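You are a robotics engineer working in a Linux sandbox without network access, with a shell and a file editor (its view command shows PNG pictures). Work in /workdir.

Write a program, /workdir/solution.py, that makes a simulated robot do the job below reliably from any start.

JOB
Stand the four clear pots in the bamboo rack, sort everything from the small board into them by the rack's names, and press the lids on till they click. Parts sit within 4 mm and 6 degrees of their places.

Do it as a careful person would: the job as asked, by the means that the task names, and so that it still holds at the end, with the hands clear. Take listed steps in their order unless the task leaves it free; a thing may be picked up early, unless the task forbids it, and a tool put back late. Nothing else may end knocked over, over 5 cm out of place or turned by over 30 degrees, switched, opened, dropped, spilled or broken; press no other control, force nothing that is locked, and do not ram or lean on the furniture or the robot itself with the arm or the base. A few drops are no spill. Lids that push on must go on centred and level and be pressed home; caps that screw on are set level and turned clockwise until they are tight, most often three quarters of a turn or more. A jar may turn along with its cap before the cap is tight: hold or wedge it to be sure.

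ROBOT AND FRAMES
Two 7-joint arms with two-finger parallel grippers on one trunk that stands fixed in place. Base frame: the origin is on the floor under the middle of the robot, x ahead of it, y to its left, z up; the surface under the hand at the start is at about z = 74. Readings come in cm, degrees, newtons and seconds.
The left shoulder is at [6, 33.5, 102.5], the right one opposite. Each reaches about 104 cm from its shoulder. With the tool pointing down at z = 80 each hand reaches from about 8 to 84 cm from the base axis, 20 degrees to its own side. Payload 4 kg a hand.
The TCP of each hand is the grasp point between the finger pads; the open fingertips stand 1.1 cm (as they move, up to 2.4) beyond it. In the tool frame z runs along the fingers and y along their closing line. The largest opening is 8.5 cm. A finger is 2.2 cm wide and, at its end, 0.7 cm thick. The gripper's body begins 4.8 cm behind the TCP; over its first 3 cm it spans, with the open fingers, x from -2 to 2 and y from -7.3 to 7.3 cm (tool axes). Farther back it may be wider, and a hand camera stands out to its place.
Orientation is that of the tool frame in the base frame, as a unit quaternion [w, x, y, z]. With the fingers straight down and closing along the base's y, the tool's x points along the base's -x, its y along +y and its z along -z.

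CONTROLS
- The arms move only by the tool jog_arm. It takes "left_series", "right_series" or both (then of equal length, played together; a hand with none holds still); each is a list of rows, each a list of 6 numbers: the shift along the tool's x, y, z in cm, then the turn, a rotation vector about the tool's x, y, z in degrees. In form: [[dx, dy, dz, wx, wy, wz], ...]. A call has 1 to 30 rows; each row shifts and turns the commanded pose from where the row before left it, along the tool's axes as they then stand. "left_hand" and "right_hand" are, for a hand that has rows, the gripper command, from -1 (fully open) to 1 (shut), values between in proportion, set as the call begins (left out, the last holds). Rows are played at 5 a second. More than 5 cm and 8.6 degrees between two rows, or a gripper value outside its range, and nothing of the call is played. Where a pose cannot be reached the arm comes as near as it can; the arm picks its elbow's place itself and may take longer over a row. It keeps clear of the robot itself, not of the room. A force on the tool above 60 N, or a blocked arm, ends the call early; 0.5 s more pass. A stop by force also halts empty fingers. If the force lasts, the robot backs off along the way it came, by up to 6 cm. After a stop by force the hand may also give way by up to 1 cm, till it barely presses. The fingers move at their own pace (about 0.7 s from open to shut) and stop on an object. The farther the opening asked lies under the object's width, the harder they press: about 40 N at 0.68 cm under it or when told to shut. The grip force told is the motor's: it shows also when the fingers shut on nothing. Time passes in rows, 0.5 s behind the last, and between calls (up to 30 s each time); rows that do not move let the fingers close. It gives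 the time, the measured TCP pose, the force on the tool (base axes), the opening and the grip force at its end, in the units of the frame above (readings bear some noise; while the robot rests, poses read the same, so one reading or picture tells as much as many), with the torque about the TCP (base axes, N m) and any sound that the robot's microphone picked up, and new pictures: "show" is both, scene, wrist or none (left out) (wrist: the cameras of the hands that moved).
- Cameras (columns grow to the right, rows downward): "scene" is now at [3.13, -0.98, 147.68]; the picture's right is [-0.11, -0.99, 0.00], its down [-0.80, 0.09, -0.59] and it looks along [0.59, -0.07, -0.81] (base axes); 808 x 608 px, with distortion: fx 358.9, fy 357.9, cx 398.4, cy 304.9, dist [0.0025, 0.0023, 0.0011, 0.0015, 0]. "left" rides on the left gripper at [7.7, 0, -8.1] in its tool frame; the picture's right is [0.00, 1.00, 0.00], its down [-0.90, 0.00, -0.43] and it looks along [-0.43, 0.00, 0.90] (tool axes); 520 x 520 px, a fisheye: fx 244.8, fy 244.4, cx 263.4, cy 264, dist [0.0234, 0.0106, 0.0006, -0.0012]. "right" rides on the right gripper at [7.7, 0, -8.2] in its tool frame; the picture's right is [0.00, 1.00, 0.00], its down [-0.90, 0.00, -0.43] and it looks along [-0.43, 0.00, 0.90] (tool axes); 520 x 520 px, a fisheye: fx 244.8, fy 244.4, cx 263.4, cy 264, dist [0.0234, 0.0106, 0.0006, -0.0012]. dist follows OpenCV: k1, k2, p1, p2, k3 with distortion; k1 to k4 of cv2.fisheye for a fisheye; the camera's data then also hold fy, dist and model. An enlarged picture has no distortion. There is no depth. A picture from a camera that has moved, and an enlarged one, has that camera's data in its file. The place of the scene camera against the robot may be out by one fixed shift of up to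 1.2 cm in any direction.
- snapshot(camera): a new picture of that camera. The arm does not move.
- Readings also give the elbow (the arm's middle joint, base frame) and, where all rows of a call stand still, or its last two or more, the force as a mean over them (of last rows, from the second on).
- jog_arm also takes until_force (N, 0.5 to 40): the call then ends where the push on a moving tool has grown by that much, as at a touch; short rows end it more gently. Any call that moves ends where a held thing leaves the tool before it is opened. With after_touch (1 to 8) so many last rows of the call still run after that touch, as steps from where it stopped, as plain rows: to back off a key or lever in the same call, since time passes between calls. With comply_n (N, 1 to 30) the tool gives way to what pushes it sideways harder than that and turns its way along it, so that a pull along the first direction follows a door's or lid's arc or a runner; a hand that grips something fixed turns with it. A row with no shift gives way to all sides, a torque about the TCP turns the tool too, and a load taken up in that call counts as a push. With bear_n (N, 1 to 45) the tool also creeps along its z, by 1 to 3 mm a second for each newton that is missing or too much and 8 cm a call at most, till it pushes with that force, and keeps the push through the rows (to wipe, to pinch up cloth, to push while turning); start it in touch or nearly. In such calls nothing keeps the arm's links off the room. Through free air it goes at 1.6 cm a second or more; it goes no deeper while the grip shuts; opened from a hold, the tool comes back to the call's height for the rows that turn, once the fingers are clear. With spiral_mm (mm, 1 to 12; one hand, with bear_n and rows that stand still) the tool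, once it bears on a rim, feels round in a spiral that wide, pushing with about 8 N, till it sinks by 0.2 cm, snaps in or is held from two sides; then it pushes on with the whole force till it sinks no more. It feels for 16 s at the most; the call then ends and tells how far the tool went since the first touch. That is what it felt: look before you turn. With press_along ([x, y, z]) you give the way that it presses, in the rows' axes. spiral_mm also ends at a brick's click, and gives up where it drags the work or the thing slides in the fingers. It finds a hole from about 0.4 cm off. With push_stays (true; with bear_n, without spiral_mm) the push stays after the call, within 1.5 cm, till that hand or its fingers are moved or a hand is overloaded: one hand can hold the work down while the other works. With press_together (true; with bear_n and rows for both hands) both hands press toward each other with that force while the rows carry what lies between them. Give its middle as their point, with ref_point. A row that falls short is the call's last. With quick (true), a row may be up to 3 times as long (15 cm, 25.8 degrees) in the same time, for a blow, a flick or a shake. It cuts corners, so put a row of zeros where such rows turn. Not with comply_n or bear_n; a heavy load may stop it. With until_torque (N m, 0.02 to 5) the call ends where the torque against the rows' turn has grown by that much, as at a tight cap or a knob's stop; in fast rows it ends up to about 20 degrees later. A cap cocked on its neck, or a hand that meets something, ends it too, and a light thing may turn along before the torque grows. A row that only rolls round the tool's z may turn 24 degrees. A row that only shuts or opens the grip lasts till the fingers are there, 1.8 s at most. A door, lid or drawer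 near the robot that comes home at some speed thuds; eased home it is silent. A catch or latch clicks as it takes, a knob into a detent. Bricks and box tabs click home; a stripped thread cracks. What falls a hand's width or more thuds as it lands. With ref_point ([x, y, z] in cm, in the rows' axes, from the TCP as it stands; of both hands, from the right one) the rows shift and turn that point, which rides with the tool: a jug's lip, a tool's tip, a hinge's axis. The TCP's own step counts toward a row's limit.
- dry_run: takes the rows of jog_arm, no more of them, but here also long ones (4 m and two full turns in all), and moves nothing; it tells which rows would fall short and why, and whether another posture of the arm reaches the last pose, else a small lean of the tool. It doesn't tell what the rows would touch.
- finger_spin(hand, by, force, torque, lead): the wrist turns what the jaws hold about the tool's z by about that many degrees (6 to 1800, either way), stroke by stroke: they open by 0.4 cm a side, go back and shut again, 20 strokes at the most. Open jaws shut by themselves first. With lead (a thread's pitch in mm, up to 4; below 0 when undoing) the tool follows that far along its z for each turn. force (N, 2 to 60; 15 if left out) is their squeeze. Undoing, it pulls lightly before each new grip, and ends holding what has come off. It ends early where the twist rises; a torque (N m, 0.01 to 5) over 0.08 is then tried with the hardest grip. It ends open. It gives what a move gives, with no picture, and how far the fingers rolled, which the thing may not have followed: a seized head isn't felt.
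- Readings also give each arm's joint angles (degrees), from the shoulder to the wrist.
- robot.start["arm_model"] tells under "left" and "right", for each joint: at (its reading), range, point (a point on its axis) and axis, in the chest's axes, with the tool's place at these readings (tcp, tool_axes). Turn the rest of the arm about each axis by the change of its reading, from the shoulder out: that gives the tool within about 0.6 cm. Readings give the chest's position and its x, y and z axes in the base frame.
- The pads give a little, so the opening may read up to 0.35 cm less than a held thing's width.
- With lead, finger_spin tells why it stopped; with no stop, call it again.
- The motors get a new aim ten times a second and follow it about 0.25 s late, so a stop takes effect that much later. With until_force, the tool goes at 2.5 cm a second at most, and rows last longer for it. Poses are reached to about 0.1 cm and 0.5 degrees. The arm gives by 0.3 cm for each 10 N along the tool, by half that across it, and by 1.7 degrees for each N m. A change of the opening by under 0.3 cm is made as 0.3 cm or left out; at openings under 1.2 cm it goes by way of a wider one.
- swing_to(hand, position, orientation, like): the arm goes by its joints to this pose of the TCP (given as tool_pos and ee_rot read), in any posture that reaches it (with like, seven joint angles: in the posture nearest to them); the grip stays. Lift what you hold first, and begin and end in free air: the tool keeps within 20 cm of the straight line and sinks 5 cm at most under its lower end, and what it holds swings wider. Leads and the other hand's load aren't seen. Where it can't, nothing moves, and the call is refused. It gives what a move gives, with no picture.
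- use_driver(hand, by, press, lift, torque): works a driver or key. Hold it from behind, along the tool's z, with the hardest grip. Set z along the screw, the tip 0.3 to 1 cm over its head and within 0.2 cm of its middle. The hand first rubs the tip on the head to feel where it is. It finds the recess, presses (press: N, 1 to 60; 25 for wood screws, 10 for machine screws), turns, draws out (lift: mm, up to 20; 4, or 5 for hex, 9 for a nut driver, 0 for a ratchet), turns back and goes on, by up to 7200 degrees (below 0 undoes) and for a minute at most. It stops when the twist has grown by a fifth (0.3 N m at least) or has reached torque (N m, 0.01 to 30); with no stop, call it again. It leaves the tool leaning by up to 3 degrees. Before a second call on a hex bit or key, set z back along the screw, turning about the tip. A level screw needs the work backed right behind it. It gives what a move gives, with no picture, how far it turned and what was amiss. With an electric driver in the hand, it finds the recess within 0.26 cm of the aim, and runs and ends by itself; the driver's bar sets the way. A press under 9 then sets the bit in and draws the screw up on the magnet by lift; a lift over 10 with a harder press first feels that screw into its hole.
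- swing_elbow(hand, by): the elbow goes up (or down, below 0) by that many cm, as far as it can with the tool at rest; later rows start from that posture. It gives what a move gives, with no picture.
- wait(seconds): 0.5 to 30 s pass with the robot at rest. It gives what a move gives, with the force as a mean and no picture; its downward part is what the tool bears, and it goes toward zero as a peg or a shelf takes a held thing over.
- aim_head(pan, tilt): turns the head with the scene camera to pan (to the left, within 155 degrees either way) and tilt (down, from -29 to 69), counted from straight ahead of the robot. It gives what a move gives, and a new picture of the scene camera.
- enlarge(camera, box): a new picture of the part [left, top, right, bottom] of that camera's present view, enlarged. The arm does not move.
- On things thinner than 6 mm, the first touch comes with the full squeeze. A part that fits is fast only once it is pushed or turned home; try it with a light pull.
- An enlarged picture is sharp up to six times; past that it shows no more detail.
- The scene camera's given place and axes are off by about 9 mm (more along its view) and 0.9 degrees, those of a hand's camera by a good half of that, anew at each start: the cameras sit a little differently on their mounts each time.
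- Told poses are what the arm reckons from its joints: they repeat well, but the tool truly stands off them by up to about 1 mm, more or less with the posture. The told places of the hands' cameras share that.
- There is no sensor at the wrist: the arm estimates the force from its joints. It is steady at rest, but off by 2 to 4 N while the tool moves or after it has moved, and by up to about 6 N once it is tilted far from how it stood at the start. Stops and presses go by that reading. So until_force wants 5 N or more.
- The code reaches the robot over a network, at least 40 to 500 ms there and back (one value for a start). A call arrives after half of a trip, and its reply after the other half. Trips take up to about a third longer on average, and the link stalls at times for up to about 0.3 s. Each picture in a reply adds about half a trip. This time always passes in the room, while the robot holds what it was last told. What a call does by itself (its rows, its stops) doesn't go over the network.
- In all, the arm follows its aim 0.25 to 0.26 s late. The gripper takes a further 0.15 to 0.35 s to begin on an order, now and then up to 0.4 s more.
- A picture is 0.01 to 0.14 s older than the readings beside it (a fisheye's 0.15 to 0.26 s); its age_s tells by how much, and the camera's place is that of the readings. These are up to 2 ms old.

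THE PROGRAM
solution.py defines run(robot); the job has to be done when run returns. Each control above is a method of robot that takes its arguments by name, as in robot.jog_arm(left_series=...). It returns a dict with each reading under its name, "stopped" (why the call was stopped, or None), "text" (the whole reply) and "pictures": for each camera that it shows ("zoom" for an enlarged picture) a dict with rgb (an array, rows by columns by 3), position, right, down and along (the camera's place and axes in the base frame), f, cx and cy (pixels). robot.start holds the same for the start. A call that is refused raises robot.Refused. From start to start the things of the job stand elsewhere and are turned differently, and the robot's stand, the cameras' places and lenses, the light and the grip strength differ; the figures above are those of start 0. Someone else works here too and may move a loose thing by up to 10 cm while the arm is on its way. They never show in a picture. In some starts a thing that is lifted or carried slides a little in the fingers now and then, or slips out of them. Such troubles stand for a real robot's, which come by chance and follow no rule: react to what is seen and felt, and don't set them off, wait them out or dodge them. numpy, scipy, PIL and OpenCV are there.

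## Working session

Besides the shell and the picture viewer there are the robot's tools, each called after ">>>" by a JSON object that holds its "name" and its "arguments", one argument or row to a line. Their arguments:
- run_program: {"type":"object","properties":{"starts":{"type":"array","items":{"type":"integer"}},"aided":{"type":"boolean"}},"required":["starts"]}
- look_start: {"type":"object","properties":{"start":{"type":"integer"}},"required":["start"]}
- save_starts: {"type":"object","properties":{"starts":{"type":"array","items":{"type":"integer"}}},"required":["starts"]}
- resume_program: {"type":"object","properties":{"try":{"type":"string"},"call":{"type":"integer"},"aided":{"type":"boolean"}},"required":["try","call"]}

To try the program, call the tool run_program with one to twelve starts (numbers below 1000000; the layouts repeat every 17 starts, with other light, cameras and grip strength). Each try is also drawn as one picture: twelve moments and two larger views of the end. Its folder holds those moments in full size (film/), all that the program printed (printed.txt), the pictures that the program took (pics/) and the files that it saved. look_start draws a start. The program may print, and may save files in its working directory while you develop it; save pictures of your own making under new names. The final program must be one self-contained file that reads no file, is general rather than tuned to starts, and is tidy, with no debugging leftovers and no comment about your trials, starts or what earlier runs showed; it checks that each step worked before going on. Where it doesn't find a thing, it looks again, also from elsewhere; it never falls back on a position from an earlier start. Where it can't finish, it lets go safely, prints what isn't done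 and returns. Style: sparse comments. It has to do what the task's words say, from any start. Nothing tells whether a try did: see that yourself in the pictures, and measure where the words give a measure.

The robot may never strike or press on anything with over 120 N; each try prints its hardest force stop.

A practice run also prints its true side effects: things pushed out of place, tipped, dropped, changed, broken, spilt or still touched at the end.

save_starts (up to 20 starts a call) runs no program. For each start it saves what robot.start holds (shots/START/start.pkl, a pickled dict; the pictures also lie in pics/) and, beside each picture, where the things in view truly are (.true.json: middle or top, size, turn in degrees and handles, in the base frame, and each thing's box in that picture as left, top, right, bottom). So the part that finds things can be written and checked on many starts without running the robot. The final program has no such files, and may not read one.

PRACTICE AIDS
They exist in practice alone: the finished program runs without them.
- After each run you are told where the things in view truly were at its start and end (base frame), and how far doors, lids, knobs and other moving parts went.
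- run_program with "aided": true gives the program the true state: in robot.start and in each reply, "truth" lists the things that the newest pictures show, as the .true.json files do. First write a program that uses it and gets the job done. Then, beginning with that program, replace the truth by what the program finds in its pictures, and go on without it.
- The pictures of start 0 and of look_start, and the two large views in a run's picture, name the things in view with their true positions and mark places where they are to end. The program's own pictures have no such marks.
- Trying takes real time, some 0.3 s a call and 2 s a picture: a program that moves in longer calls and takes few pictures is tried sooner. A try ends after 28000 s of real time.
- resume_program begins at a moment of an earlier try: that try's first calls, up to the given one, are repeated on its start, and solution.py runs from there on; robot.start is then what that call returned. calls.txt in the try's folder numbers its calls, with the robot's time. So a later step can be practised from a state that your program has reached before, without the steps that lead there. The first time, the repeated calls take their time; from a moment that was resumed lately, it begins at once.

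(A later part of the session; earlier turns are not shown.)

```bash
cd /workdir/dev; python - <<'EOF'
import re
N=open('../runs/028_start34/notes.txt').read().split('\n')
for l in N:
    if 'onion' in l and re.match(r'\[(\d+)',l) and 100<int(re.match(r'\[(\d+)',l)[1])<215:
        if ' survey ' in l: print(l[:12], '; '.join(x for x in l.split('; ') if 'onion' in x))
        else: print(l[:330])
EOF
```

```text
[119] survey onion@[43.66 36.93 75.64]yaw-0 err[-0.14 -0.27] z75.6 t0; onion@[59.93  9.76 75.64]yaw-0 err[-0.07 -0.04] z75.5 t143; onion@[64.29 30.05 75.64]yaw-0 err[-0.21 -0.25] z75.6 t0; onion@[81.4  -4.8  75.64]yaw0 err[ 21.4 -14.6] z75.5 t143
[119] choose (onion@[81.4  -4.8  75.64]yaw0, ..) -> (right, <c5.3 [80.95 -4.8  77.52]y180r0p30 o4.4>) 
[119] choose (onion@[81.4  -4.8  75.64]yaw0, ..) -> (right, <c5.3 [80.95 -4.8  77.52]y180r0p30 o4.4>) 
[121] locate (onion@[81.4  -4.8  75.64]yaw0) ->  onion@[81.03  1.43 75.64]yaw0 err[21.03 -8.37] z75.5 t143
[121] choose (onion@[81.03  1.43 75.64]yaw0, .., (right)) -> (right, <c3.6 [80.68  1.43 77.34]y180r0p30 o5.2>) 
[123] locate (onion@[81.03  1.43 75.64]yaw0) SETBACK the onion is not where it was seen
[123] do (onion, 0) SETBACK the onion is not where it was seen
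[130] survey onion@[43.66 36.93 75.64]yaw-0 err[-0.14 -0.27] z75.6 t0; onion@[59.93  9.76 75.64]yaw-0 err[-0.07 -0.04] z75.5 t143; onion@[64.29 30.05 75.64]yaw-0 err[-0.21 -0.25] z75.6 t0
[130] choose (onion@[59.93  9.76 75.64]yaw-0, ..) -> (left, <c0.0 [60.2  10.23 77.14]y60 o5.2>) 
[132] locate (onion@[59.93  9.76 75.64]yaw-0) ->  onion@[60.    9.72 75.64]yaw-0 err[-0.   -0.08] z75.5 t143
[132] choose (onion@[60.    9.72 75.64]yaw-0, .., (left)) -> (left, <c0.0 [60.27 10.19 77.14]y60 o5.2>) 
[138] find_seat (0, load(onion [0.49 0.   1.46])) -> [73.36  1.18 79.94] rack err[ 0.01 -0.16] z75.0 t0 pot err[-0.04 -0.12] z77.3 t0
[143] inspect (0) -> (onion) onion@[74.78  0.45 76.64]yaw0 err[-0.12 -0.15] z76.6 t90
[143] do (onion, 0) ->  
[143] choose (onion@[64.29 30.05 75.64]yaw-0, ..) -> (left, <c0.0 [64.76 29.78 77.14]y150 o5.2>) 
[145] locate (onion@[64.29 30.05 75.64]yaw-0) ->  onion@[64.66 30.07 75.64]yaw0 err[ 0.16 -0.23] z75.6 t0
[145] choose (onion@[64.66 30.07 75.64]yaw0, .., (left)) -> (left, <c0.0 [65.14 29.79 77.14]y150 o5.2>) 
[151] find_seat (0, load(onion [-0.52  0.    1.64])) -> [73.6   1.35 79.94] rack err[-0.1  -0.08] z75.0 t0 pot err[ 0.   -0.05] z77.3 t0
[156] inspect (0) -> (onion, onion) onion@[74.05  3.52 76.64]yaw0 err[ 0.05 -0.18] z76.7 t12; onion@[75.49  0.38 76.64]yaw0 err[-0.11 -0.22] z76.5 t114
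[156] do (onion, 0) ->  
[156] choose (onion@[43.66 36.93 75.64]yaw-0, ..) -> (left, <c0.0 [43.52 37.46 77.14]y105 o5.2>) 
[158] locate (onion@[43.66 36.93 75.64]yaw-0) ->  onion@[43.93 36.95 75.64]yaw-0 err[ 0.13 -0.25] z75.6 t0
[158] choose (onion@[43.93 36.95 75.64]yaw-0, .., (left)) -> (left, <c0.0 [43.79 37.48 77.14]y105 o5.2>) 
[164] sort_piece (left, 0) SETBACK the onion slipped out of the fingers
[164] do (onion, 0) SETBACK the onion has to be tried afresh
[171] survey onion@[73.99  3.49 76.64]yaw0 err[-0.01 -0.21] z76.7 t12; onion@[75.44  0.36 76.64]yaw0 err[-0.16 -0.24] z76.5 t114; onion@[63.63 16.31 75.64]yaw0 err[-0.07 -0.19] z75.5 t143; onion@[83.52  2.89 75.64]yaw0 err[7.92 2.29] z76.5 t114
[171] choose (onion@[83.52  2.89 75.64]yaw0, ..) -> (left, <c2.7 [83.26  2.96 77.21]y165r-0p30 o5.2>) 
[174] locate (onion@[83.52  2.89 75.64]yaw0) SETBACK the onion is not where it was seen
[174] do (onion, 0) SETBACK the onion is not where it was seen
[182] survey onion@[73.99  3.49 76.64]yaw0 err[-0.01 -0.21] z76.7 t12; onion@[75.44  0.36 76.64]yaw0 err[-0.16 -0.24] z76.5 t114; onion@[63.63 16.31 75.64]yaw0 err[-0.07 -0.19] z75.5 t143; onion@[81.46 -4.85 75.64]yaw0 err[ 5.86 -5.45] z76.5 t114
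[182] choose (onion@[81.46 -4.85 75.64]yaw0, ..) -> (right, <c5.3 [81.01 -4.85 77.52]y180r0p30 o4.4>) 
[182] choose (onion@[81.46 -4.85 75.64]yaw0, ..) -> (right, <c5.3 [81.01 -4.85 77.52]y180r0p30 o4.4>) 
[184] locate (onion@[81.46 -4.85 75.64]yaw0) ->  onion@[81.04  1.5  75.64]yaw0 err[5.44 0.9 ] z76.5 t114
[184] choose (onion@[81.04  1.5  75.64]yaw0, .., (right)) -> (right, <c3.5 [80.7   1.5  77.34]y180r0p30 o5.2>) 
[186] locate (onion@[81.04  1.5  75.64]yaw0) SETBACK the onion is not where it was seen
[186] do (onion, 0) SETBACK the onion is not where it was seen
[193] survey onion@[73.99  3.49 76.64]yaw0 err[-0.01 -0.21] z76.7 t12; onion@[75.44  0.36 76.64]yaw0 err[-0.16 -0.24] z76.5 t114; onion@[63.64 16.31 75.64]yaw0 err[-0.06 -0.19] z75.5 t143
[193] choose (onion@[63.64 16.31 75.64]yaw0, ..) -> (left, <c0.1 [64.11 16.58 77.14]y30 o5.2>) 
[195] locate (onion@[63.64 16.31 75.64]yaw0) ->  onion@[63.7  16.28 75.64]yaw0 err[-0.   -0.22] z75.5 t143
[195] choose (onion@[63.7  16.28 75.64]yaw0, .., (left)) -> (left, <c0.1 [64.18 16.56 77.14]y30 o5.2>) 
[201] find_seat (0, load(onion [0.59 0.   1.55])) -> [73.46  1.32 79.94] rack err[-0.15  0.03] z75.0 t0 pot err[-0.04 -0.18] z77.3 t0
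[206] inspect (0) -> (onion, onion, onion) onion@[75.48  0.4  76.64]yaw0 err[-0.12 -0.2 ] z76.5 t114; onion@[71.87 -0.11 76.64]yaw-0 err[ 0.07 -0.31] z76.5 t114
[206] sort_piece (left, 0) SETBACK the onion lies too high for the lid
[206] do (onion, 0) SETBACK the onion has to be tried afresh
[213] survey onion@[75.52  0.26 76.64]yaw0 err[-0.08 -0.34] z76.5 t114; onion@[71.91 -0.25 76.64]yaw0 err[ 0.11 -0.45] z76.5 t114; onion@[77.2   2.61 78.27]yaw0 err[1.6  2.01] z76.5 t114; onion@[81.46 -4.85 75.64]yaw0 err[ 5.86 -5.45] z76.5 t114
```

```bash
cd /workdir/dev; wc -l parts/*.py; cat build.sh; cat parts/10_head.py parts/20_camera.py
```

```text
  188 parts/10_head.py
  160 parts/20_camera.py
  176 parts/30_fit.py
  222 parts/40_find.py
  159 parts/50_world.py
  209 parts/60_arm.py
  205 parts/70_plan.py
  143 parts/75_eyes.py
  282 parts/80_job.py
 1744 total
#!/bin/bash
cd /workdir/dev
if [ "$1" = final ]; then cat parts/*.py > ../solution.py; else cat parts/*.py devwrap.py > ../solution.py; fi
python -m py_compile ../solution.py && wc -l ../solution.py
"""Stand four pots in the rack, sort the vegetables into them by name, and press the lids on.

Lengths are in cm and angles in degrees, in the robot's base frame unless said otherwise.
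"""
from collections import Counter
from contextlib import suppress
from dataclasses import dataclass, field, replace
from itertools import product

import cv2
import numpy as np
from numpy.linalg import norm
from scipy import ndimage, optimize

DEBUG = False
HANDS = ("left", "right")
SIDE = {"left": 1, "right": -1}
UP = np.array([0.0, 0.0, 1.0])
FINGERS_DOWN = np.diag([-1.0, 1.0, -1.0])
FULL_OPENING, GENTLE_GRIP = 8.5, 0.55
STILL = [0.0] * 6
WRIST, LINK_RADIUS, JOINT_MARGIN = 31.0, 6.8, 15.0
HOME = {"left": ((50, 46, 112), 50, [-25, 21, -12, 68, 4, 92, 143]),
        "right": ((54, -34, 113), -45, [12, 24, 23, 62, -9, 96, 143])}
WAY_HOME = {"left": (50, 44, 112), "right": (50, -22, 110)}
WIDE_BERTH = 0.8
TRIES, MOST_STEPS = 4, 80
HOVER = 7.0
FISHEYE_EDGE = 1.15
TABLE_GUESS = 74.0
WORK_AREA = (26.0, 98.0), (-62.0, 54.0)

RACK_HALF, RACK_HEIGHT = (21.0, 6.6), 2.0
WELL_ALONG, WELL_BACK = (-15.3, -5.1, 5.1, 15.3), 1.1
WELLS = range(len(WELL_ALONG))
WELL_RADIUS, WELL_BEVEL, WELL_FLOOR = 4.42, 0.2, 0.6
STRIP_HALF, STRIP_MIDDLE = (20.45, 1.03), -5.07
BOARD_HALF, BOARD_HEIGHT = (10.7, 9.7), 1.4
RIM_RADIUS, RIM_HEIGHT, RIM_THICKNESS = 4.37, 5.3, 0.3
FOOT_RADIUS, POT_FLOOR = 4.2, 0.4
LID_RADIUS, LID_THICKNESS, PLUG_DEPTH = 4.7, 0.35, 0.6
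KNOB_RADIUS, KNOB_TOP = 1.2, 2.7
SHEET_HALF, SHEET_HEIGHT, SHEET_LEAN, SHEET_DEPTH = 21.0, 30.0, 15.0, 22.0

WANTED = {"onion": 3, "jalapeno": 2, "thyme": 1, "scallion": 1}
EXPECTED = {"pot": len(WELLS), "lid": len(WELLS), **WANTED}
HALF_SIZE = {"onion": (1.65, 1.65, 1.6), "jalapeno": (3.1, 1.05, 1.0),
             "thyme": (3.0, 1.2, 0.9), "scallion": (3.0, 1.5, 1.05)}


class Setback(Exception):
    """A step did not work out; look again and choose anew."""


def attempt(step, *arguments):
    """Tells whether the step worked."""
    try:
        step(*arguments)
    except Setback as setback:
        print(f"Setback: {setback}.")
        return False
    return True


# ---------------------------------------------------------------- geometry

def unit(v):
    return v / np.maximum(norm(v, axis=-1, keepdims=True), 1e-9)


def turn(rotation_vector):
    return cv2.Rodrigues(np.radians(np.asarray(rotation_vector, float)))[0]


def turn_vector(rotation):
    return np.degrees(cv2.Rodrigues(np.ascontiguousarray(rotation))[0].ravel())


def about_z(angle):
    return turn([0, 0, angle])


def heading(angle):
    return np.array([np.cos(np.radians(angle)), np.sin(np.radians(angle)), 0.0])


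def bearing(v):
    return np.degrees(np.arctan2(v[1], v[0]))


def wrap(angle, span=360):
    return (angle + span / 2) % span - span / 2


def angle_between(a, b):
    return np.degrees(np.arccos(np.clip(unit(a) @ unit(b), -1, 1)))


def align(a, b):
    """The smallest rotation that takes direction a to direction b."""
    return turn(unit(np.cross(a, b)) * angle_between(a, b))


def at_height(p, z):
    return np.array([p[0], p[1], z])


def flat_distance(a, b):
    return float(norm(np.asarray(a)[:2] - np.asarray(b)[:2]))


def ring(count):
    a = np.linspace(0, 2 * np.pi, count, endpoint=False)
    return np.c_[np.cos(a), np.sin(a), np.zeros(count)]


@dataclass
class Pose:
    p: np.ndarray
    R: np.ndarray = field(default_factory=lambda: np.eye(3))

    def __matmul__(self, other):
        if isinstance(other, Pose):
            return Pose(self.p + self.R @ other.p, self.R @ other.R)
        return self.p + np.asarray(other, float) @ self.R.T

    def inverse(self):
        return Pose(-self.R.T @ self.p, self.R.T)

    def shifted(self, by):
        return Pose(self.p + by, self.R)

    def raised_to(self, z):
        return Pose(at_height(self.p, max(z, self.p[2])), self.R)

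    def nudged(self, x):
        """Shifted by x[:3] and turned by x[3:], both in the outer frame."""
        return Pose(self.p + x[:3], turn(x[3:6]) @ self.R)

    @property
    def axis(self):
        return self.R[:, 2]

    @property
    def tilt(self):
        return angle_between(self.axis, UP)


def hand_turn(yaw, roll=0, pitch=0):
    """Fingers down, then leant: pitch is about the closing line, roll tilts that line."""
    return about_z(yaw) @ turn([roll, pitch, 0]) @ FINGERS_DOWN


def yaw_and_lean(R):
    upright = align(R[:, 2], -UP) @ R
    yaw = bearing(-upright[:, 0])
    return yaw, turn_vector(about_z(-yaw) @ R @ FINGERS_DOWN)[:2]


def to_quaternion(R):
    v = np.radians(turn_vector(R))
    return [float(np.cos(norm(v) / 2))] + (unit(v) * np.sin(norm(v) / 2)).tolist()


def from_quaternion(q):
    v = np.array(q[1:], float)
    return turn(unit(v) * np.degrees(2 * np.arctan2(norm(v), q[0])))


@dataclass(eq=False)
class Thing:
    """Origins: a pot's rim, a lid's seating face, the top of the rack or board, a piece's middle."""
    kind: str
    pose: Pose
    parts: tuple = ()

    @property
    def p(self):
        return self.pose.p


def near(thing, other):
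    return thing.kind == other.kind and flat_distance(thing.p, other.p) < (1.8 if thing.kind in WANTED else 4.0)


def fingertip(width):
    """How far the fingertips stand beyond the TCP at this opening."""
    return np.sqrt(5.75 ** 2 - (3.7 - (FULL_OPENING - width) / 2) ** 2) - 3.3


# ---------------------------------------------------------------- pictures

@dataclass
class Mount:
    """What is learnt about one camera: how it really sits, and its colour cast."""
    error: np.ndarray = field(default_factory=lambda: np.zeros(6))
    gain: np.ndarray = None


class View:
    """A picture with its geometry. Colours are scaled so that the table reads about (1, 1, 1)."""

    def __init__(self, picture, mount, table, tool=None):
        self.mount, self.tool = mount, tool
        self.told = Pose(np.array(picture["position"], float),
                         np.array([picture[name] for name in ("right", "down", "along")], float).T)
        self.focal = np.array([picture["f"], picture.get("fy", picture["f"])], float)
        self.centre = np.array([picture["cx"], picture["cy"]], float)
        self.fisheye = picture.get("model") == "fisheye"
        self.dist = picture.get("dist")
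        self.rgb = np.asarray(picture["rgb"], np.float32)
        self.valid = np.float32(picture.get("covered", np.ones(self.rgb.shape[:2])))
        if self.fisheye:
            pixels = np.indices(self.valid.shape)[::-1].transpose(1, 2, 0)
            self.valid[norm((pixels - self.centre) / self.focal, axis=2) > FISHEYE_EDGE] = 0
        if mount.gain is None:
            mount.gain = 1 / commonest_colour(self.sample(Chart(WORK_AREA, table, 1.0).points))
        burnt = picture.get("burnt", self.rgb[..., 0] > 248)
        self.rgb = self.rgb * mount.gain
        red, green, blue = np.moveaxis(self.rgb, -1, 0)
        red[burnt] = np.maximum(red, 1.4 * green - 0.4 * np.minimum(blue, green))[burnt]

    @property
    def pose(self):
        return self.told @ Pose(self.mount.error[:3], turn(self.mount.error[3:]))

    def bend(self, angle):
        return angle * (1 + sum(k * angle ** (2 * i + 2) for i, k in enumerate(self.dist)))

    def project(self, points):
        local = self.pose.inverse() @ points
        flat, depth = local[..., :2], local[..., 2:]
        if self.fisheye:
            off_axis = np.maximum(norm(flat, axis=-1, keepdims=True), 1e-9)
            angle = np.minimum(np.arctan2(off_axis, depth), 1.6)
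            return self.centre + self.focal * flat / off_axis * self.bend(angle)
        return self.centre + self.focal * flat / np.maximum(depth, 1e-3)

    def rays(self, pixels):
        flat = (np.asarray(pixels, float) - self.centre) / self.focal
        depth = np.ones(flat.shape[:-1] + (1,))
        if self.fisheye:
            angle = bent = np.maximum(norm(flat, axis=-1, keepdims=True), 1e-9)
            for _ in range(4):
                angle = angle * bent / self.bend(angle)
            flat, depth = flat / bent * np.sin(angle), np.cos(angle)
        return unit(np.concatenate([flat, depth], axis=-1)) @ self.pose.R.T

    def lookup(self, image, pixels):
        grid = pixels.astype(np.float32).reshape(-1, pixels.shape[-2], 2)
        values = cv2.remap(image, grid[..., 0], grid[..., 1], cv2.INTER_LINEAR)
        return values.reshape(pixels.shape[:-1] + image.shape[2:])

    def sample(self, points):
        return self.lookup(self.rgb, self.project(points))

    def shows(self, points):
        return self.lookup(self.valid, self.project(points)) > 0.99

    def onto(self, points, z):
        """Where the lines of sight through the points meet the level z."""
        eye = self.pose.p
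        points = np.asarray(points, float)
        return eye + (points - eye) * (z - eye[2]) / (points[..., 2:] - eye[2])

    def blank(self, points):
        outline = cv2.convexHull(self.project(points).round().astype(np.int32))
        cv2.fillConvexPoly(self.valid, outline, 0.0)

    def hide_gripper(self, width):
        """Ignore the part of a hand camera's picture that its own gripper fills."""
        inner, tip = width / 2, fingertip(width)
        finger = (-0.2, -0.3), (1.1, -0.3), (1.7, 0.7), (1.9, 4), (-0.2, 4)
        for side in (1, -1):
            self.blank(self.tool @ [(x, side * (inner + y), tip - z) for x in (-1.3, 1.3) for y, z in finger])
            self.blank(self.tool @ list(product([0], (side * inner, side * 9, side * 20), (-0.6, -8))))
        self.blank(self.tool @ list(product([0], (-8, 0, 8), (-3.6, -8))))


class Chart:
    """A level grid of points; rows run along x and columns along y."""

    def __init__(self, area, z, step):
        (x0, x1), (y0, y1) = area
        x, y = np.meshgrid(np.arange(x0, x1, step), np.arange(y0, y1, step), indexing="ij")
        self.points = np.dstack([x, y, np.full_like(x, z)])
        self.step, self.z = step, z

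    def at(self, row, column):
        return self.points[0, 0] + self.step * np.stack([row, column, np.zeros_like(row)], axis=-1)

    def cells(self, length):
        return max(1, round(length / self.step))


def around(p, reach):
    return (p[0] - reach, p[0] + reach), (p[1] - reach, p[1] + reach)


def stitch(tiles):
    """One evenly exposed picture from enlarged ones that share their camera's place."""
    f = tiles[0]["f"]
    corners = np.array([(np.array(corner) - [t["cx"], t["cy"]]) * f / t["f"] for t in tiles
                        for corner in ((0, 0), t["rgb"].shape[1::-1])])
    origin = corners.min(axis=0)
    width, height = np.ptp(corners, axis=0).astype(int)
    canvas, burnt = np.zeros((height, width, 3), np.float32), np.zeros((height, width), bool)
    for t in tiles:
        scale = f / t["f"]
        placing = np.c_[scale * np.eye(2), -origin - scale * np.array([t["cx"], t["cy"]])]
        layer = cv2.warpAffine(np.dstack([t["rgb"], np.ones(t["rgb"].shape[:2])]), placing, (width, height))
        rgb, covered = layer[..., :3], layer[..., 3] > 0.99
        shared = covered & (canvas.min(axis=2) > 30) & (rgb.min(axis=2) > 30)
        exposure = np.median(canvas[shared] / rgb[shared], axis=0) if shared.any() else 1.0
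        canvas[covered], burnt[covered] = rgb[covered] * exposure, rgb[covered, 0] > 248
    return dict(tiles[0], rgb=canvas, burnt=burnt, covered=canvas.any(axis=2), cx=-origin[0], cy=-origin[1])


def commonest_colour(rgb):
    colours = rgb[rgb.min(axis=-1) > 20]
    traits = np.log(colours) @ np.array([[1, 0, 0], [-1, -1, 0.15], [0, 1, 0]])
    trials = traits[::max(1, len(traits) // 300)]
    near = norm(trials[:, None] - traits, axis=2) < 0.04
    return np.median(colours[near[near.sum(axis=1).argmax()]], axis=0).astype(np.float32)


def blur(image, sigma):
    return cv2.GaussianBlur(image.astype(np.float32), (0, 0), sigma)


def disc(radius):
    return cv2.getStructuringElement(cv2.MORPH_ELLIPSE, (2 * radius + 1,) * 2)


def tidy(mask, close, cut):
    mask = cv2.morphologyEx(mask.astype(np.uint8), cv2.MORPH_CLOSE, disc(close))
    return cv2.morphologyEx(mask, cv2.MORPH_OPEN, disc(cut)) > 0


def blobs(mask):
    labels, count = ndimage.label(mask)
    return [labels == i + 1 for i in range(count)]


def peaks(score, least, spacing):
    rows, columns = np.nonzero((score >= least) & (score == ndimage.maximum_filter(score, 2 * spacing + 1)))
    order = np.argsort(-score[rows, columns])
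    return list(zip(rows[order], columns[order]))
```

```bash
cd /workdir/dev; cat parts/30_fit.py parts/40_find.py
```

```text
# ---------------------------------------------------------------- fitting outlines to pictures

RIDGE, ANY_STEP = "ridge", "any step"
TRACE_STEP = 0.04


def rectangle(half, spacing):
    points, outward = [], []
    for axis, side in product((0, 1), (1, -1)):
        for t in np.linspace(0.5 - half[1 - axis], half[1 - axis] - 0.5, max(4, int(2 * half[1 - axis] / spacing))):
            outward.append(side * np.eye(3)[axis])
            points.append(outward[-1] * half[axis] + t * np.eye(3)[1 - axis])
    return np.array(points), np.array(outward)


def outlines(thing, eye):
    """Edges in a thing's own frame: points, outward and upward directions, and the change of colour outward."""
    def silhouette(points, outward, bottom, top):
        near = np.sum((eye - points) * outward, axis=1) > 0
        return points + np.where(near, bottom, top)[:, None] * UP, outward, UP

    kind = thing.kind
    if thing.parts:
        return outlines(Thing(kind, thing.pose), eye) + [(points + part.p, *rest) for part in thing.parts
                                                        for points, *rest in outlines(part, eye - part.p)]
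    if kind == "pot":
        return [(RIM_RADIUS * ring(90), ring(90), UP, RIDGE)]
    if kind == "foot":
        return [(FOOT_RADIUS * ring(90), ring(90), UP, (-0.2, 0, -1.6))]
    if kind == "well":
        return [(WELL_RADIUS * ring(48), ring(48), UP, (0.3, 0.3, 0))]
    if kind == "lid":
        return [(*silhouette(LID_RADIUS * ring(90), ring(90), 0, LID_THICKNESS), (0.7, -0.7, 0))]
    if kind == "board":
        return [(*silhouette(*rectangle(BOARD_HALF, 0.8), -BOARD_HEIGHT, 0), (-0.4, 0, 0.4))]
    if kind == "rack":
        strip, outward = rectangle(STRIP_HALF, 0.8)
        return [(strip + [0, STRIP_MIDDLE, 0], outward, UP, (0, 0, -0.4)),
                (*silhouette(*rectangle(RACK_HALF, 1.2), -RACK_HEIGHT, 0), (-0.4, 0, 0.4))]
    outward = ring(48) @ align(UP, eye).T
    return [(HALF_SIZE[kind][0] * outward, outward, unit(eye), ANY_STEP)]


def contrast(rgb, look):
    """How strongly the sought edge shows at each place of profiles that run across it."""
    level = ndimage.uniform_filter1d(rgb.mean(axis=2), 15, axis=1) + 0.1
    if look == RIDGE:
        smooth = ndimage.gaussian_filter1d(rgb, 1.5, axis=1)
        before, after = (np.maximum(smooth - np.roll(smooth, shift, axis=1), 0) for shift in (7, -7))
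        return np.sqrt(before * after).max(axis=2) / level
    slope = 5 * ndimage.gaussian_filter1d(rgb, 2, axis=1, order=1)
    return (norm(slope, axis=2) / 2 if look == ANY_STEP else slope @ np.array(look)) / level


class Trace:
    """The edges that a picture shows near a thing's outline, measured square to the lines of sight."""

    def __init__(self, view, thing, reach):
        eye, pose = view.pose.p, thing.pose
        self.offsets = TRACE_STEP * np.arange(-int(reach / TRACE_STEP) - 10, int(reach / TRACE_STEP) + 11)
        parts = []
        for local, outward, up, look in outlines(thing, pose.inverse() @ eye):
            points, tangent = pose @ local, np.cross(up, outward) @ pose.R.T
            across = unit(np.cross(tangent, eye - points))
            across *= np.sign(np.sum(across * (outward @ pose.R.T), axis=1))[:, None]
            grid = points[:, None] + self.offsets[:, None] * across[:, None]
            rgb = sum(view.sample(grid + t * tangent[:, None]) for t in (-0.1, 0, 0.1)) / 3
            shown = ndimage.minimum_filter1d(view.shows(grid), 15, axis=1, mode="constant")
            parts.append((local, across, contrast(rgb, look) * shown, shown[:, len(self.offsets) // 2]))
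        self.local, self.across, strength, self.shown = map(np.concatenate, zip(*parts))
        self.points = pose @ self.local
        self.grain = 0.02 + 0.4 * norm(self.points - eye, axis=1) / view.focal[0]
        before, after = np.roll(strength, 1, axis=1), np.roll(strength, -1, axis=1)
        peak = (strength > 0.03) & (strength > before) & (strength >= after) & (before != 0) & (after != 0)
        self.index, place = np.nonzero(peak)
        self.offset = self.offsets[place] + TRACE_STEP / 2 * (after - before)[peak] / (2 * strength - before - after)[peak]
        self.weight = np.tanh(strength[peak] / 0.15)
        self.support = np.zeros_like(strength)
        self.support[peak] = self.weight
        self.support = ndimage.grey_dilation(self.support, structure=-0.05 * np.arange(-4, 5)[None] ** 2)

    def score(self, shifts):
        place = np.clip(np.round((shifts - self.offsets[0]) / TRACE_STEP), 0, len(self.offsets) - 1).astype(int)
        return self.support[np.arange(len(self.points)), place].sum(axis=-1)

    def close(self, shifts=0.0):
        """Weights of the edges that lie on the outline, once it is shifted so."""
        miss = (self.offset - (shifts + np.zeros(len(self.points)))[self.index]) / self.grain[self.index]
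        return self.weight * np.clip(1 - (miss / 3) ** 2, 0, 1) ** 2


@dataclass
class Fit:
    pose: Pose
    support: float
    shown: float
    spread: np.ndarray


def fit(view, thing, slack, about=None):
    """Move a thing onto its outline in the picture. slack: how far it may be off, along and round about's axes."""
    slack = np.array(slack, float)
    about = about or Pose(thing.p)
    random, x, pose = np.random.default_rng(0), np.zeros(6), thing.pose
    size = norm(outlines(thing, UP)[0][0], axis=1).max()
    wide = min(2.0, 2 * (slack[:2].max() + slack[2] / 4 + np.radians(slack[3:].max()) * size))
    for reach in (wide, 0.4, 0.2):
        trace = Trace(view, replace(thing, pose=pose), reach)
        if len(trace.index) < 8:
            return Fit(thing.pose, 0.0, 0.0, slack)
        moves = np.c_[trace.across @ about.R, np.radians(np.cross(trace.points - about.p, trace.across) @ about.R)] * slack
        rows, wanted = moves[trace.index], trace.offset + (moves @ x)[trace.index]
        here = moves @ x
        if reach > 0.2:
            picks = random.choice(len(rows), (1500, max(3, np.count_nonzero(slack))), p=trace.weight / trace.weight.sum())
            a, b = rows[picks] / 0.06, wanted[picks, None] / 0.06
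            trials = np.vstack([x, np.linalg.solve(a.mT @ a + np.eye(6), a.mT @ b)[..., 0]])
            x = trials[np.argmax(trace.score(trials @ moves.T - here) - 0.4 * np.sum(trials ** 2, axis=1))]
        for _ in range(5):
            weighted = rows.T * trace.close(moves @ x - here) / trace.grain[trace.index] ** 2 / 4
            information = weighted @ rows + np.eye(6)
            x = np.linalg.solve(information, weighted @ wanted)
        pose = about @ Pose(x[:3] * slack[:3], turn(x[3:] * slack[3:])) @ about.inverse() @ thing.pose
    support = trace.score(moves @ x - here) / max(trace.shown.sum(), 0.25 * len(trace.shown))
    return Fit(pose, support, trace.shown.mean(), slack * np.sqrt(np.diag(np.linalg.inv(information))))


def fit_freely(view, thing, across, depth, tilt):
    """Fit with slack across the line of sight, and along it as a share of the distance."""
    sight = view.pose.p - thing.p
    return fit(view, thing, (across, across, depth * norm(sight), tilt, tilt, tilt), Pose(thing.p, align(UP, sight)))


def sliding(cm, degrees=0.0):
    return cm, cm, 0, 0, 0, degrees


def calibrate(views, things, mounts):
    """Find the cameras' mounting errors from several views of the same things. Returns the things' change of height."""
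    def place(x):
        for mount, error in zip(mounts.values(), x[1:].reshape(-1, 6)):
            mount.error = error
        return [t.pose.nudged(np.r_[d[:2], x[0], 0, 0, d[5]]) for t, d in zip(things, x[1:].reshape(-1, 6)[len(mounts):])]

    def misses(x):
        poses, cameras = place(x), {id(view): view.pose.inverse() for view in views}
        return np.concatenate([np.sum(planes * (cameras[id(view)] @ poses[i] @ local), axis=1)
                               for view, i, local, planes in sightings] + [x / prior])

    prior = np.concatenate([[0.15]] + [np.repeat((0.9, 0.7) if name == "scene" else 0.4, (3, 3) if name == "scene" else 6)
                                       for name in mounts] + [np.full(6 * len(things), 3.0)])
    x = np.concatenate([[0.0]] + [mount.error for mount in mounts.values()] + [np.zeros(6 * len(things))])
    for slack in (1.0, 0.2):
        sightings = []
        for view, (i, pose) in product(views, enumerate(place(x))):
            seen = fit(view, replace(things[i], pose=pose), (slack, slack, slack / 2, slack / 2, slack / 2, slack))
            if seen.support > 0.4 and seen.shown > 0.4:
                trace = Trace(view, replace(things[i], pose=seen.pose), 0.2)
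                weight = trace.close()
                index, offset = trace.index[weight > 0.1], trace.offset[weight > 0.1]
                sight = unit(trace.points[index] + offset[:, None] * trace.across[index] - view.pose.p)
                planes = trace.across[index] - sight * np.sum(sight * trace.across[index], axis=1)[:, None]
                scale = np.sqrt(weight[weight > 0.1]) / trace.grain[index] / 2
                sightings.append((view, i, trace.local[index], planes @ view.pose.R * scale[:, None]))
        slopes = optimize.approx_fprime(x, misses, 1e-4)
        for spread in (np.inf, np.inf, 8, 4, 2, 1, 1):
            miss = misses(x)
            trust = 1 / np.sqrt(1 + (miss / spread) ** 2)
            trust[-len(x):] = 1
            x = x - np.linalg.lstsq(slopes * trust[:, None], miss * trust)[0]
    quality = np.median(np.abs(misses(x)))
    for thing, pose in zip(things, place(x)):
        thing.pose = pose
    return x[0], quality, len(sightings)


# ---------------------------------------------------------------- finding things

SURE = {"pot": 0.55, "lid": 0.5, "onion": 0.58, "rack": 0.4}
# Lightness against the surroundings, redness and grain.
GREEN_TRAITS = {"jalapeno": (-0.35, -0.33, 0.014), "thyme": (-0.43, -0.11, 0.03), "scallion": (0.2, -0.29, 0.035)}
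TRAIT_SPREAD = 0.15, 0.07, 0.01
# Places along a piece, and its half width there.
GREEN_SHAPES = {"jalapeno": ((-2.9, -2.4, -1.9, 0, 1.8, 2.9), (0.15, 0.3, 0.95, 1.05, 0.75, 0.25)),
                "thyme": ((-2.8, -1.6, -1.1, 0, 1.9, 2.8), (0.25, 0.25, 0.6, 1.0, 1.2, 0.6)),
                "scallion": ((-3.15, 3.15), (1.55, 1.55))}


class Colours:
    """Which materials the colours could be."""

    def __init__(self, rgb):
        red, self.light, blue = np.moveaxis(np.log(np.maximum(rgb, 0) + 0.04), -1, 0)
        self.red, self.blue = red, blue = red - self.light, blue - self.light
        self.wood = (red > 0.09) & (blue < -0.38)
        self.teal = (red < -0.35) & (blue > np.minimum(red + 0.1, -0.6))
        self.leaf = (red < 0.03 - 0.04 * (blue + 0.45)) & (blue < -0.42) & ~self.teal
        self.paper = (self.light + 2 * (red - blue) > 0.3) & (blue > -0.33) & (red > -0.05)
        self.skin = (blue < -0.12) & (blue > -0.85) & (red > -0.1) & (red < np.minimum(0.05 - 0.3 * blue, 0.19))


def box(half_u, half_v, u0=0.0, v0=0.0):
    return lambda u, v: (np.abs(u - u0) < half_u) & (np.abs(v - v0) < half_v)


def frame(half_u, half_v, width, v0=0.0):
    return lambda u, v: box(half_u + width, half_v + width)(u, v - v0) & ~box(half_u, half_v)(u, v - v0)


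def band(inner, outer):
    return lambda u, v: (np.hypot(u, v) >= inner) & (np.hypot(u, v) < outer)


def leafy(kind, grown=0.0):
    places, widths = GREEN_SHAPES[kind]
    return lambda u, v: (np.abs(v) < np.interp(u, places, widths) + grown) & (np.abs(u) < places[-1] + grown)


def matches(chart, layers, reach, least, spacing, yaws=(0,)):
    """Poses, best first, where the weighted means of (image, shape, weight) layers add up to enough."""
    x, y = chart.step * np.mgrid[-chart.cells(reach):chart.cells(reach) + 1, -chart.cells(reach):chart.cells(reach) + 1]
    scores = np.zeros((len(yaws),) + chart.points.shape[:2], np.float32)
    for score, yaw in zip(scores, yaws):
        c, s, _ = heading(yaw)
        for image, shape, weight in layers:
            kernel = shape(c * x + s * y, c * y - s * x).astype(np.float32)
            score += cv2.filter2D(image.astype(np.float32), -1, weight * kernel / kernel.sum(), borderType=cv2.BORDER_CONSTANT)
    best, found = scores.max(axis=0), []
    for row, column in peaks(best, least, chart.cells(spacing / 2)):
        pose = Pose(chart.points[row, column], about_z(yaws[scores[:, row, column].argmax()]))
        if all(flat_distance(pose.p, other.p) > spacing for other in found):
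            found.append(pose)
    return found


def find_table(view, z):
    """The part of the work area that is table top, which is bluer than floor and wall."""
    chart = Chart(WORK_AREA, z, 0.25)
    blue = np.where(view.shows(chart.points), Colours(blur(view.sample(chart.points), 1)).blue, -0.3)
    edges = []
    for profile in np.percentile(blue, 85, axis=1), np.percentile(blue[chart.cells(20):], 85, axis=0):
        rise = (profile[4:] - profile[:-4])[:chart.cells(24)] * (profile[4:][:chart.cells(24)] > -0.1)
        edges.append(rise.argmax() + 2 if rise.max() > 0.035 else 0)
    near, right, _ = chart.points[tuple(edges)]
    return (near, WORK_AREA[0][1]), (right, WORK_AREA[1][1])


def find_sheets(view, area, z):
    """Instruction sheets that stand on the table, each by the middle of its bottom edge."""
    chart = Chart(area, z, 0.4)
    colours = Colours(blur(view.sample(chart.points), 0.5))
    warmth = np.where(colours.wood, 0, colours.red - colours.blue)
    warmer, lighter = (ndimage.correlate1d(image, [-1, 0, 0, 0, 1], axis=0) for image in (warmth, colours.light))
    edge = np.clip(warmer / 0.07, -1, 1) * (lighter > 0) * view.shows(chart.points)
    paper = np.clip(warmth / 0.1, 0, 1)
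    layers = [(edge, box(SHEET_HALF, 0.6), 1), (paper, box(SHEET_HALF, 1, v0=1.2), 2), (paper, box(SHEET_HALF + 2, 1, v0=1.2), -2)]
    return [Thing("sheet", pose) for pose in matches(chart, layers, 24, 0.45, 36, np.arange(-116, -63, 1.0))]


def read_labels(view, rack):
    """The name in front of each well, by likeness to the names written out."""
    v, u = np.mgrid[0.85:-0.85:-0.05, -4.7:4.7:0.05]
    likeness = []
    for along in WELL_ALONG:
        light = view.sample(rack.pose @ np.dstack([u + along, v + STRIP_MIDDLE, 0 * u])).mean(axis=2)
        ink = 1 - light / blur(cv2.dilate(light, disc(12)), 8)
        likeness.append([max(cv2.matchTemplate(ink, written(name, width), cv2.TM_CCOEFF_NORMED).max()
                             for width in np.arange(0.9, 1.2, 0.02)) for name in WANTED])
    wells, names = optimize.linear_sum_assignment(likeness, maximize=True)
    return {list(WANTED)[name]: int(well) for well, name in zip(wells, names)}


def written(name, letter_width):
    page = np.zeros((200, 1000), np.uint8)
    cv2.putText(page, name.upper(), (20, 150), cv2.FONT_HERSHEY_SIMPLEX, 4, 255, 12)
    x, y, width, height = cv2.boundingRect(page)
    size = min(176, int(20 * letter_width * len(name))), 24
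    word = cv2.resize(page[y:y + height, x:x + width], size, interpolation=cv2.INTER_AREA)
    return blur(np.pad(word, ((2, 2), ((180 - size[0]) // 2,) * 2)), 2)


def find_rack(view, area, z, known):
    chart = Chart(area, z + RACK_HEIGHT, 0.5)
    colours = Colours(blur(view.sample(chart.points), 0.5))
    layers = [(colours.paper, box(*STRIP_HALF, v0=STRIP_MIDDLE), 0.4), (colours.wood, frame(*STRIP_HALF, 1, STRIP_MIDDLE), 0.7),
              (colours.wood, box(*RACK_HALF), 0.2), (colours.wood, frame(*RACK_HALF, 1.5), -0.3)]
    guesses = matches(chart, layers, 24, 0.3, 8, range(-180, 1, 2))[:4]
    guesses += [Pose(at_height(known.p, chart.z), known.pose.R)] if known else []
    fits = [fit(view, Thing("rack", pose), sliding(0.7, 2)) for pose in guesses]
    if DEBUG: print([(f.pose.p[:2].round(), round(float(f.support), 2), round(float(f.shown), 2)) for f in fits])
    best = max(fits, key=lambda seen: seen.support * seen.shown, default=None)
    return best.pose if best and best.support > SURE["rack"] else None


def find_board(view, area, z):
    chart = Chart(area, z + BOARD_HEIGHT, 0.5)
    wood = Colours(blur(view.sample(chart.points), 0.5)).wood
    layers = [(wood, box(*BOARD_HALF), 1), (wood, frame(*BOARD_HALF, 1.5), -1)]
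    fits = [fit(view, Thing("board", pose), sliding(0.5, 2)) for pose in matches(chart, layers, 17, 0.55, 30, range(-90, 90, 3))]
    return next((Thing("board", seen.pose) for seen in fits if seen.support > 0.3), None)


def find_pots(view, area, z):
    chart = Chart(area, z + RIM_HEIGHT + WELL_FLOOR / 2, 0.12)
    rgb = blur(view.sample(chart.points), 0.7)
    ridge = np.tanh(cv2.morphologyEx(rgb, cv2.MORPH_TOPHAT, disc(3)).max(axis=2) / (rgb.mean(axis=2) + 0.1) / 0.15)
    layers = [(ridge, band(RIM_RADIUS - 0.2, RIM_RADIUS + 0.2), 1), (ridge, band(RIM_RADIUS - 1, RIM_RADIUS + 1), -1)]
    return confirmed(view, "pot", matches(chart, layers, 5.5, 0.1, 6)[:8])


def find_lids(view, area, z):
    guesses = []
    for height in PLUG_DEPTH, 3.5, WELL_FLOOR + RIM_HEIGHT + 0.5:
        chart = Chart(area, z + height, 0.25)
        teal = Colours(blur(view.sample(chart.points), 0.7)).teal
        layers = [(teal, band(0, LID_RADIUS - 0.2), 1), (teal, band(LID_RADIUS, LID_RADIUS + 1), -0.5)]
        guesses += matches(chart, layers, 6, 0.55, 6)
    return confirmed(view, "lid", guesses)


def confirmed(view, kind, guesses):
    """The guesses whose outline shows, moved onto it, clearest first."""
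    fits = [fit_freely(view, Thing(kind, pose), *((0.2, 0.03, 0) if kind == "onion" else (0.5, 0.03, 3))) for pose in guesses]
    things = []
    for seen in sorted(fits, key=lambda seen: -seen.support):
        if seen.support > SURE[kind] and seen.shown > 0.35:
            if not any(near(Thing(kind, Pose(view.onto(seen.pose.p, other.p[2]))), other) for other in things):
                things.append(Thing(kind, seen.pose))
                things[-1].support = seen.support, seen.shown
    return things


def find_pieces(view, area, z, known):
    greens = find_greens(view, area, z, known)
    lifts = (0, 1.4, 2.8) if view.fisheye else (0,)
    onions = confirmed(view, "onion", [pose for lift in lifts for pose in round_shapes(view, area, z + lift)])
    return greens + [onion for onion in onions
                     if not any(covers(green, view.onto(onion.p, green.p[2]), 0.3) for green in greens)]


def round_shapes(view, area, z):
    """Places where an onion's outline runs round a pale, yellowish middle."""
    radius = HALF_SIZE["onion"][2]
    chart = Chart(area, z + radius, 0.2)
    skin = blur(Colours(blur(view.sample(chart.points), 0.7)).skin & view.shows(chart.points), 4)
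    likely = skin > max(0.6, np.sort(skin, axis=None)[-min(skin.size, 20000)])
    if not likely.any():
        return []
    middles = chart.points[likely][:, None]
    outward = unit(np.cross(view.pose.p - middles, ring(24)))
    inner, outer = (view.sample(middles + (radius + step) * outward) for step in (-0.15, 0.2))
    roundness = np.zeros_like(skin)
    roundness[likely] = np.tanh(norm(inner - outer, axis=2) / (inner.mean(axis=2) + 0.1) / 0.3).mean(axis=1)
    return [Pose(chart.points[cell]) for cell in peaks(roundness * skin, 0.35, chart.cells(0.8))[:16]]


def find_greens(view, area, z, known):
    """Jalapenos, thyme and scallions, each with its x axis along its length."""
    coarse = Chart(area, z + 1.0, 0.3)
    leaf = Colours(view.sample(coarse.points)).leaf & view.shows(coarse.points)
    found = []
    for spot in matches(coarse, [(leaf, band(0, 1.2), 1)], 1.5, 0.45, 2):
        if not any(covers(piece, spot.p, 0.4) for piece in found):
            likely = [thing.kind for thing in known if flat_distance(thing.p, spot.p) < 3]
            found += shape_of_green(view, Chart(around(spot.p, 6.5), coarse.z, 0.13), found, likely)
    return found


def covers(piece, points, margin):
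    local = piece.pose.inverse() @ points
    return box(*np.add(HALF_SIZE[piece.kind][:2], margin))(local[..., 0], local[..., 1])


def shape_of_green(view, chart, others, likely):
    """The piece in the middle of a chart, if there is one."""
    colours, spot = Colours(blur(view.sample(chart.points), 0.8)), chart.points.mean(axis=(0, 1))
    free, distance = view.shows(chart.points), norm(chart.points - spot, axis=2)
    for other in others:
        free &= ~covers(other, chart.points, 0.2)
    leaf = colours.leaf & free
    surround = free & ~leaf & (np.abs(distance - 4.2) < 0.9)
    if surround.sum() < 60:
        return []
    lighter = colours.light - np.median(colours.light[surround])
    grain = np.minimum(np.abs(lighter - blur(lighter, 1.5)), 0.04)
    stalks = free & (lighter > 0.1) & (colours.blue < -0.08) & ~colours.wood
    ends = {"thyme": [(grain, box(0.6, 0.6, -2), 10)], "scallion": [(stalks & ~leaf, box(1.4, 1.5, -1.4), 0.4)]}
    readings = []
    for kind in GREEN_SHAPES:
        layers = [(leaf, leafy(kind), 1), (leaf, lambda u, v: leafy(kind, 0.7)(u, v) & ~leafy(kind)(u, v), -1), *ends.get(kind, [])]
        pieces = [Thing(kind, pose) for pose in matches(chart, layers, 4.2, 0.4, 3, range(0, 360, 5))]
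        for piece in [piece for piece in pieces if covers(piece, spot, 0.5)][:1]:
            body = leaf & covers(piece, chart.points, -0.2)
            traits = np.percentile(lighter[body], 80), np.percentile(colours.red[body], 30), np.percentile(grain[body], 30)
            readings.append((norm(np.subtract(traits, GREEN_TRAITS[kind]) / TRAIT_SPREAD) - 2 * (kind in likely), piece))
    return [piece for _, piece in sorted(readings, key=lambda reading: reading[0])[:1]]
```

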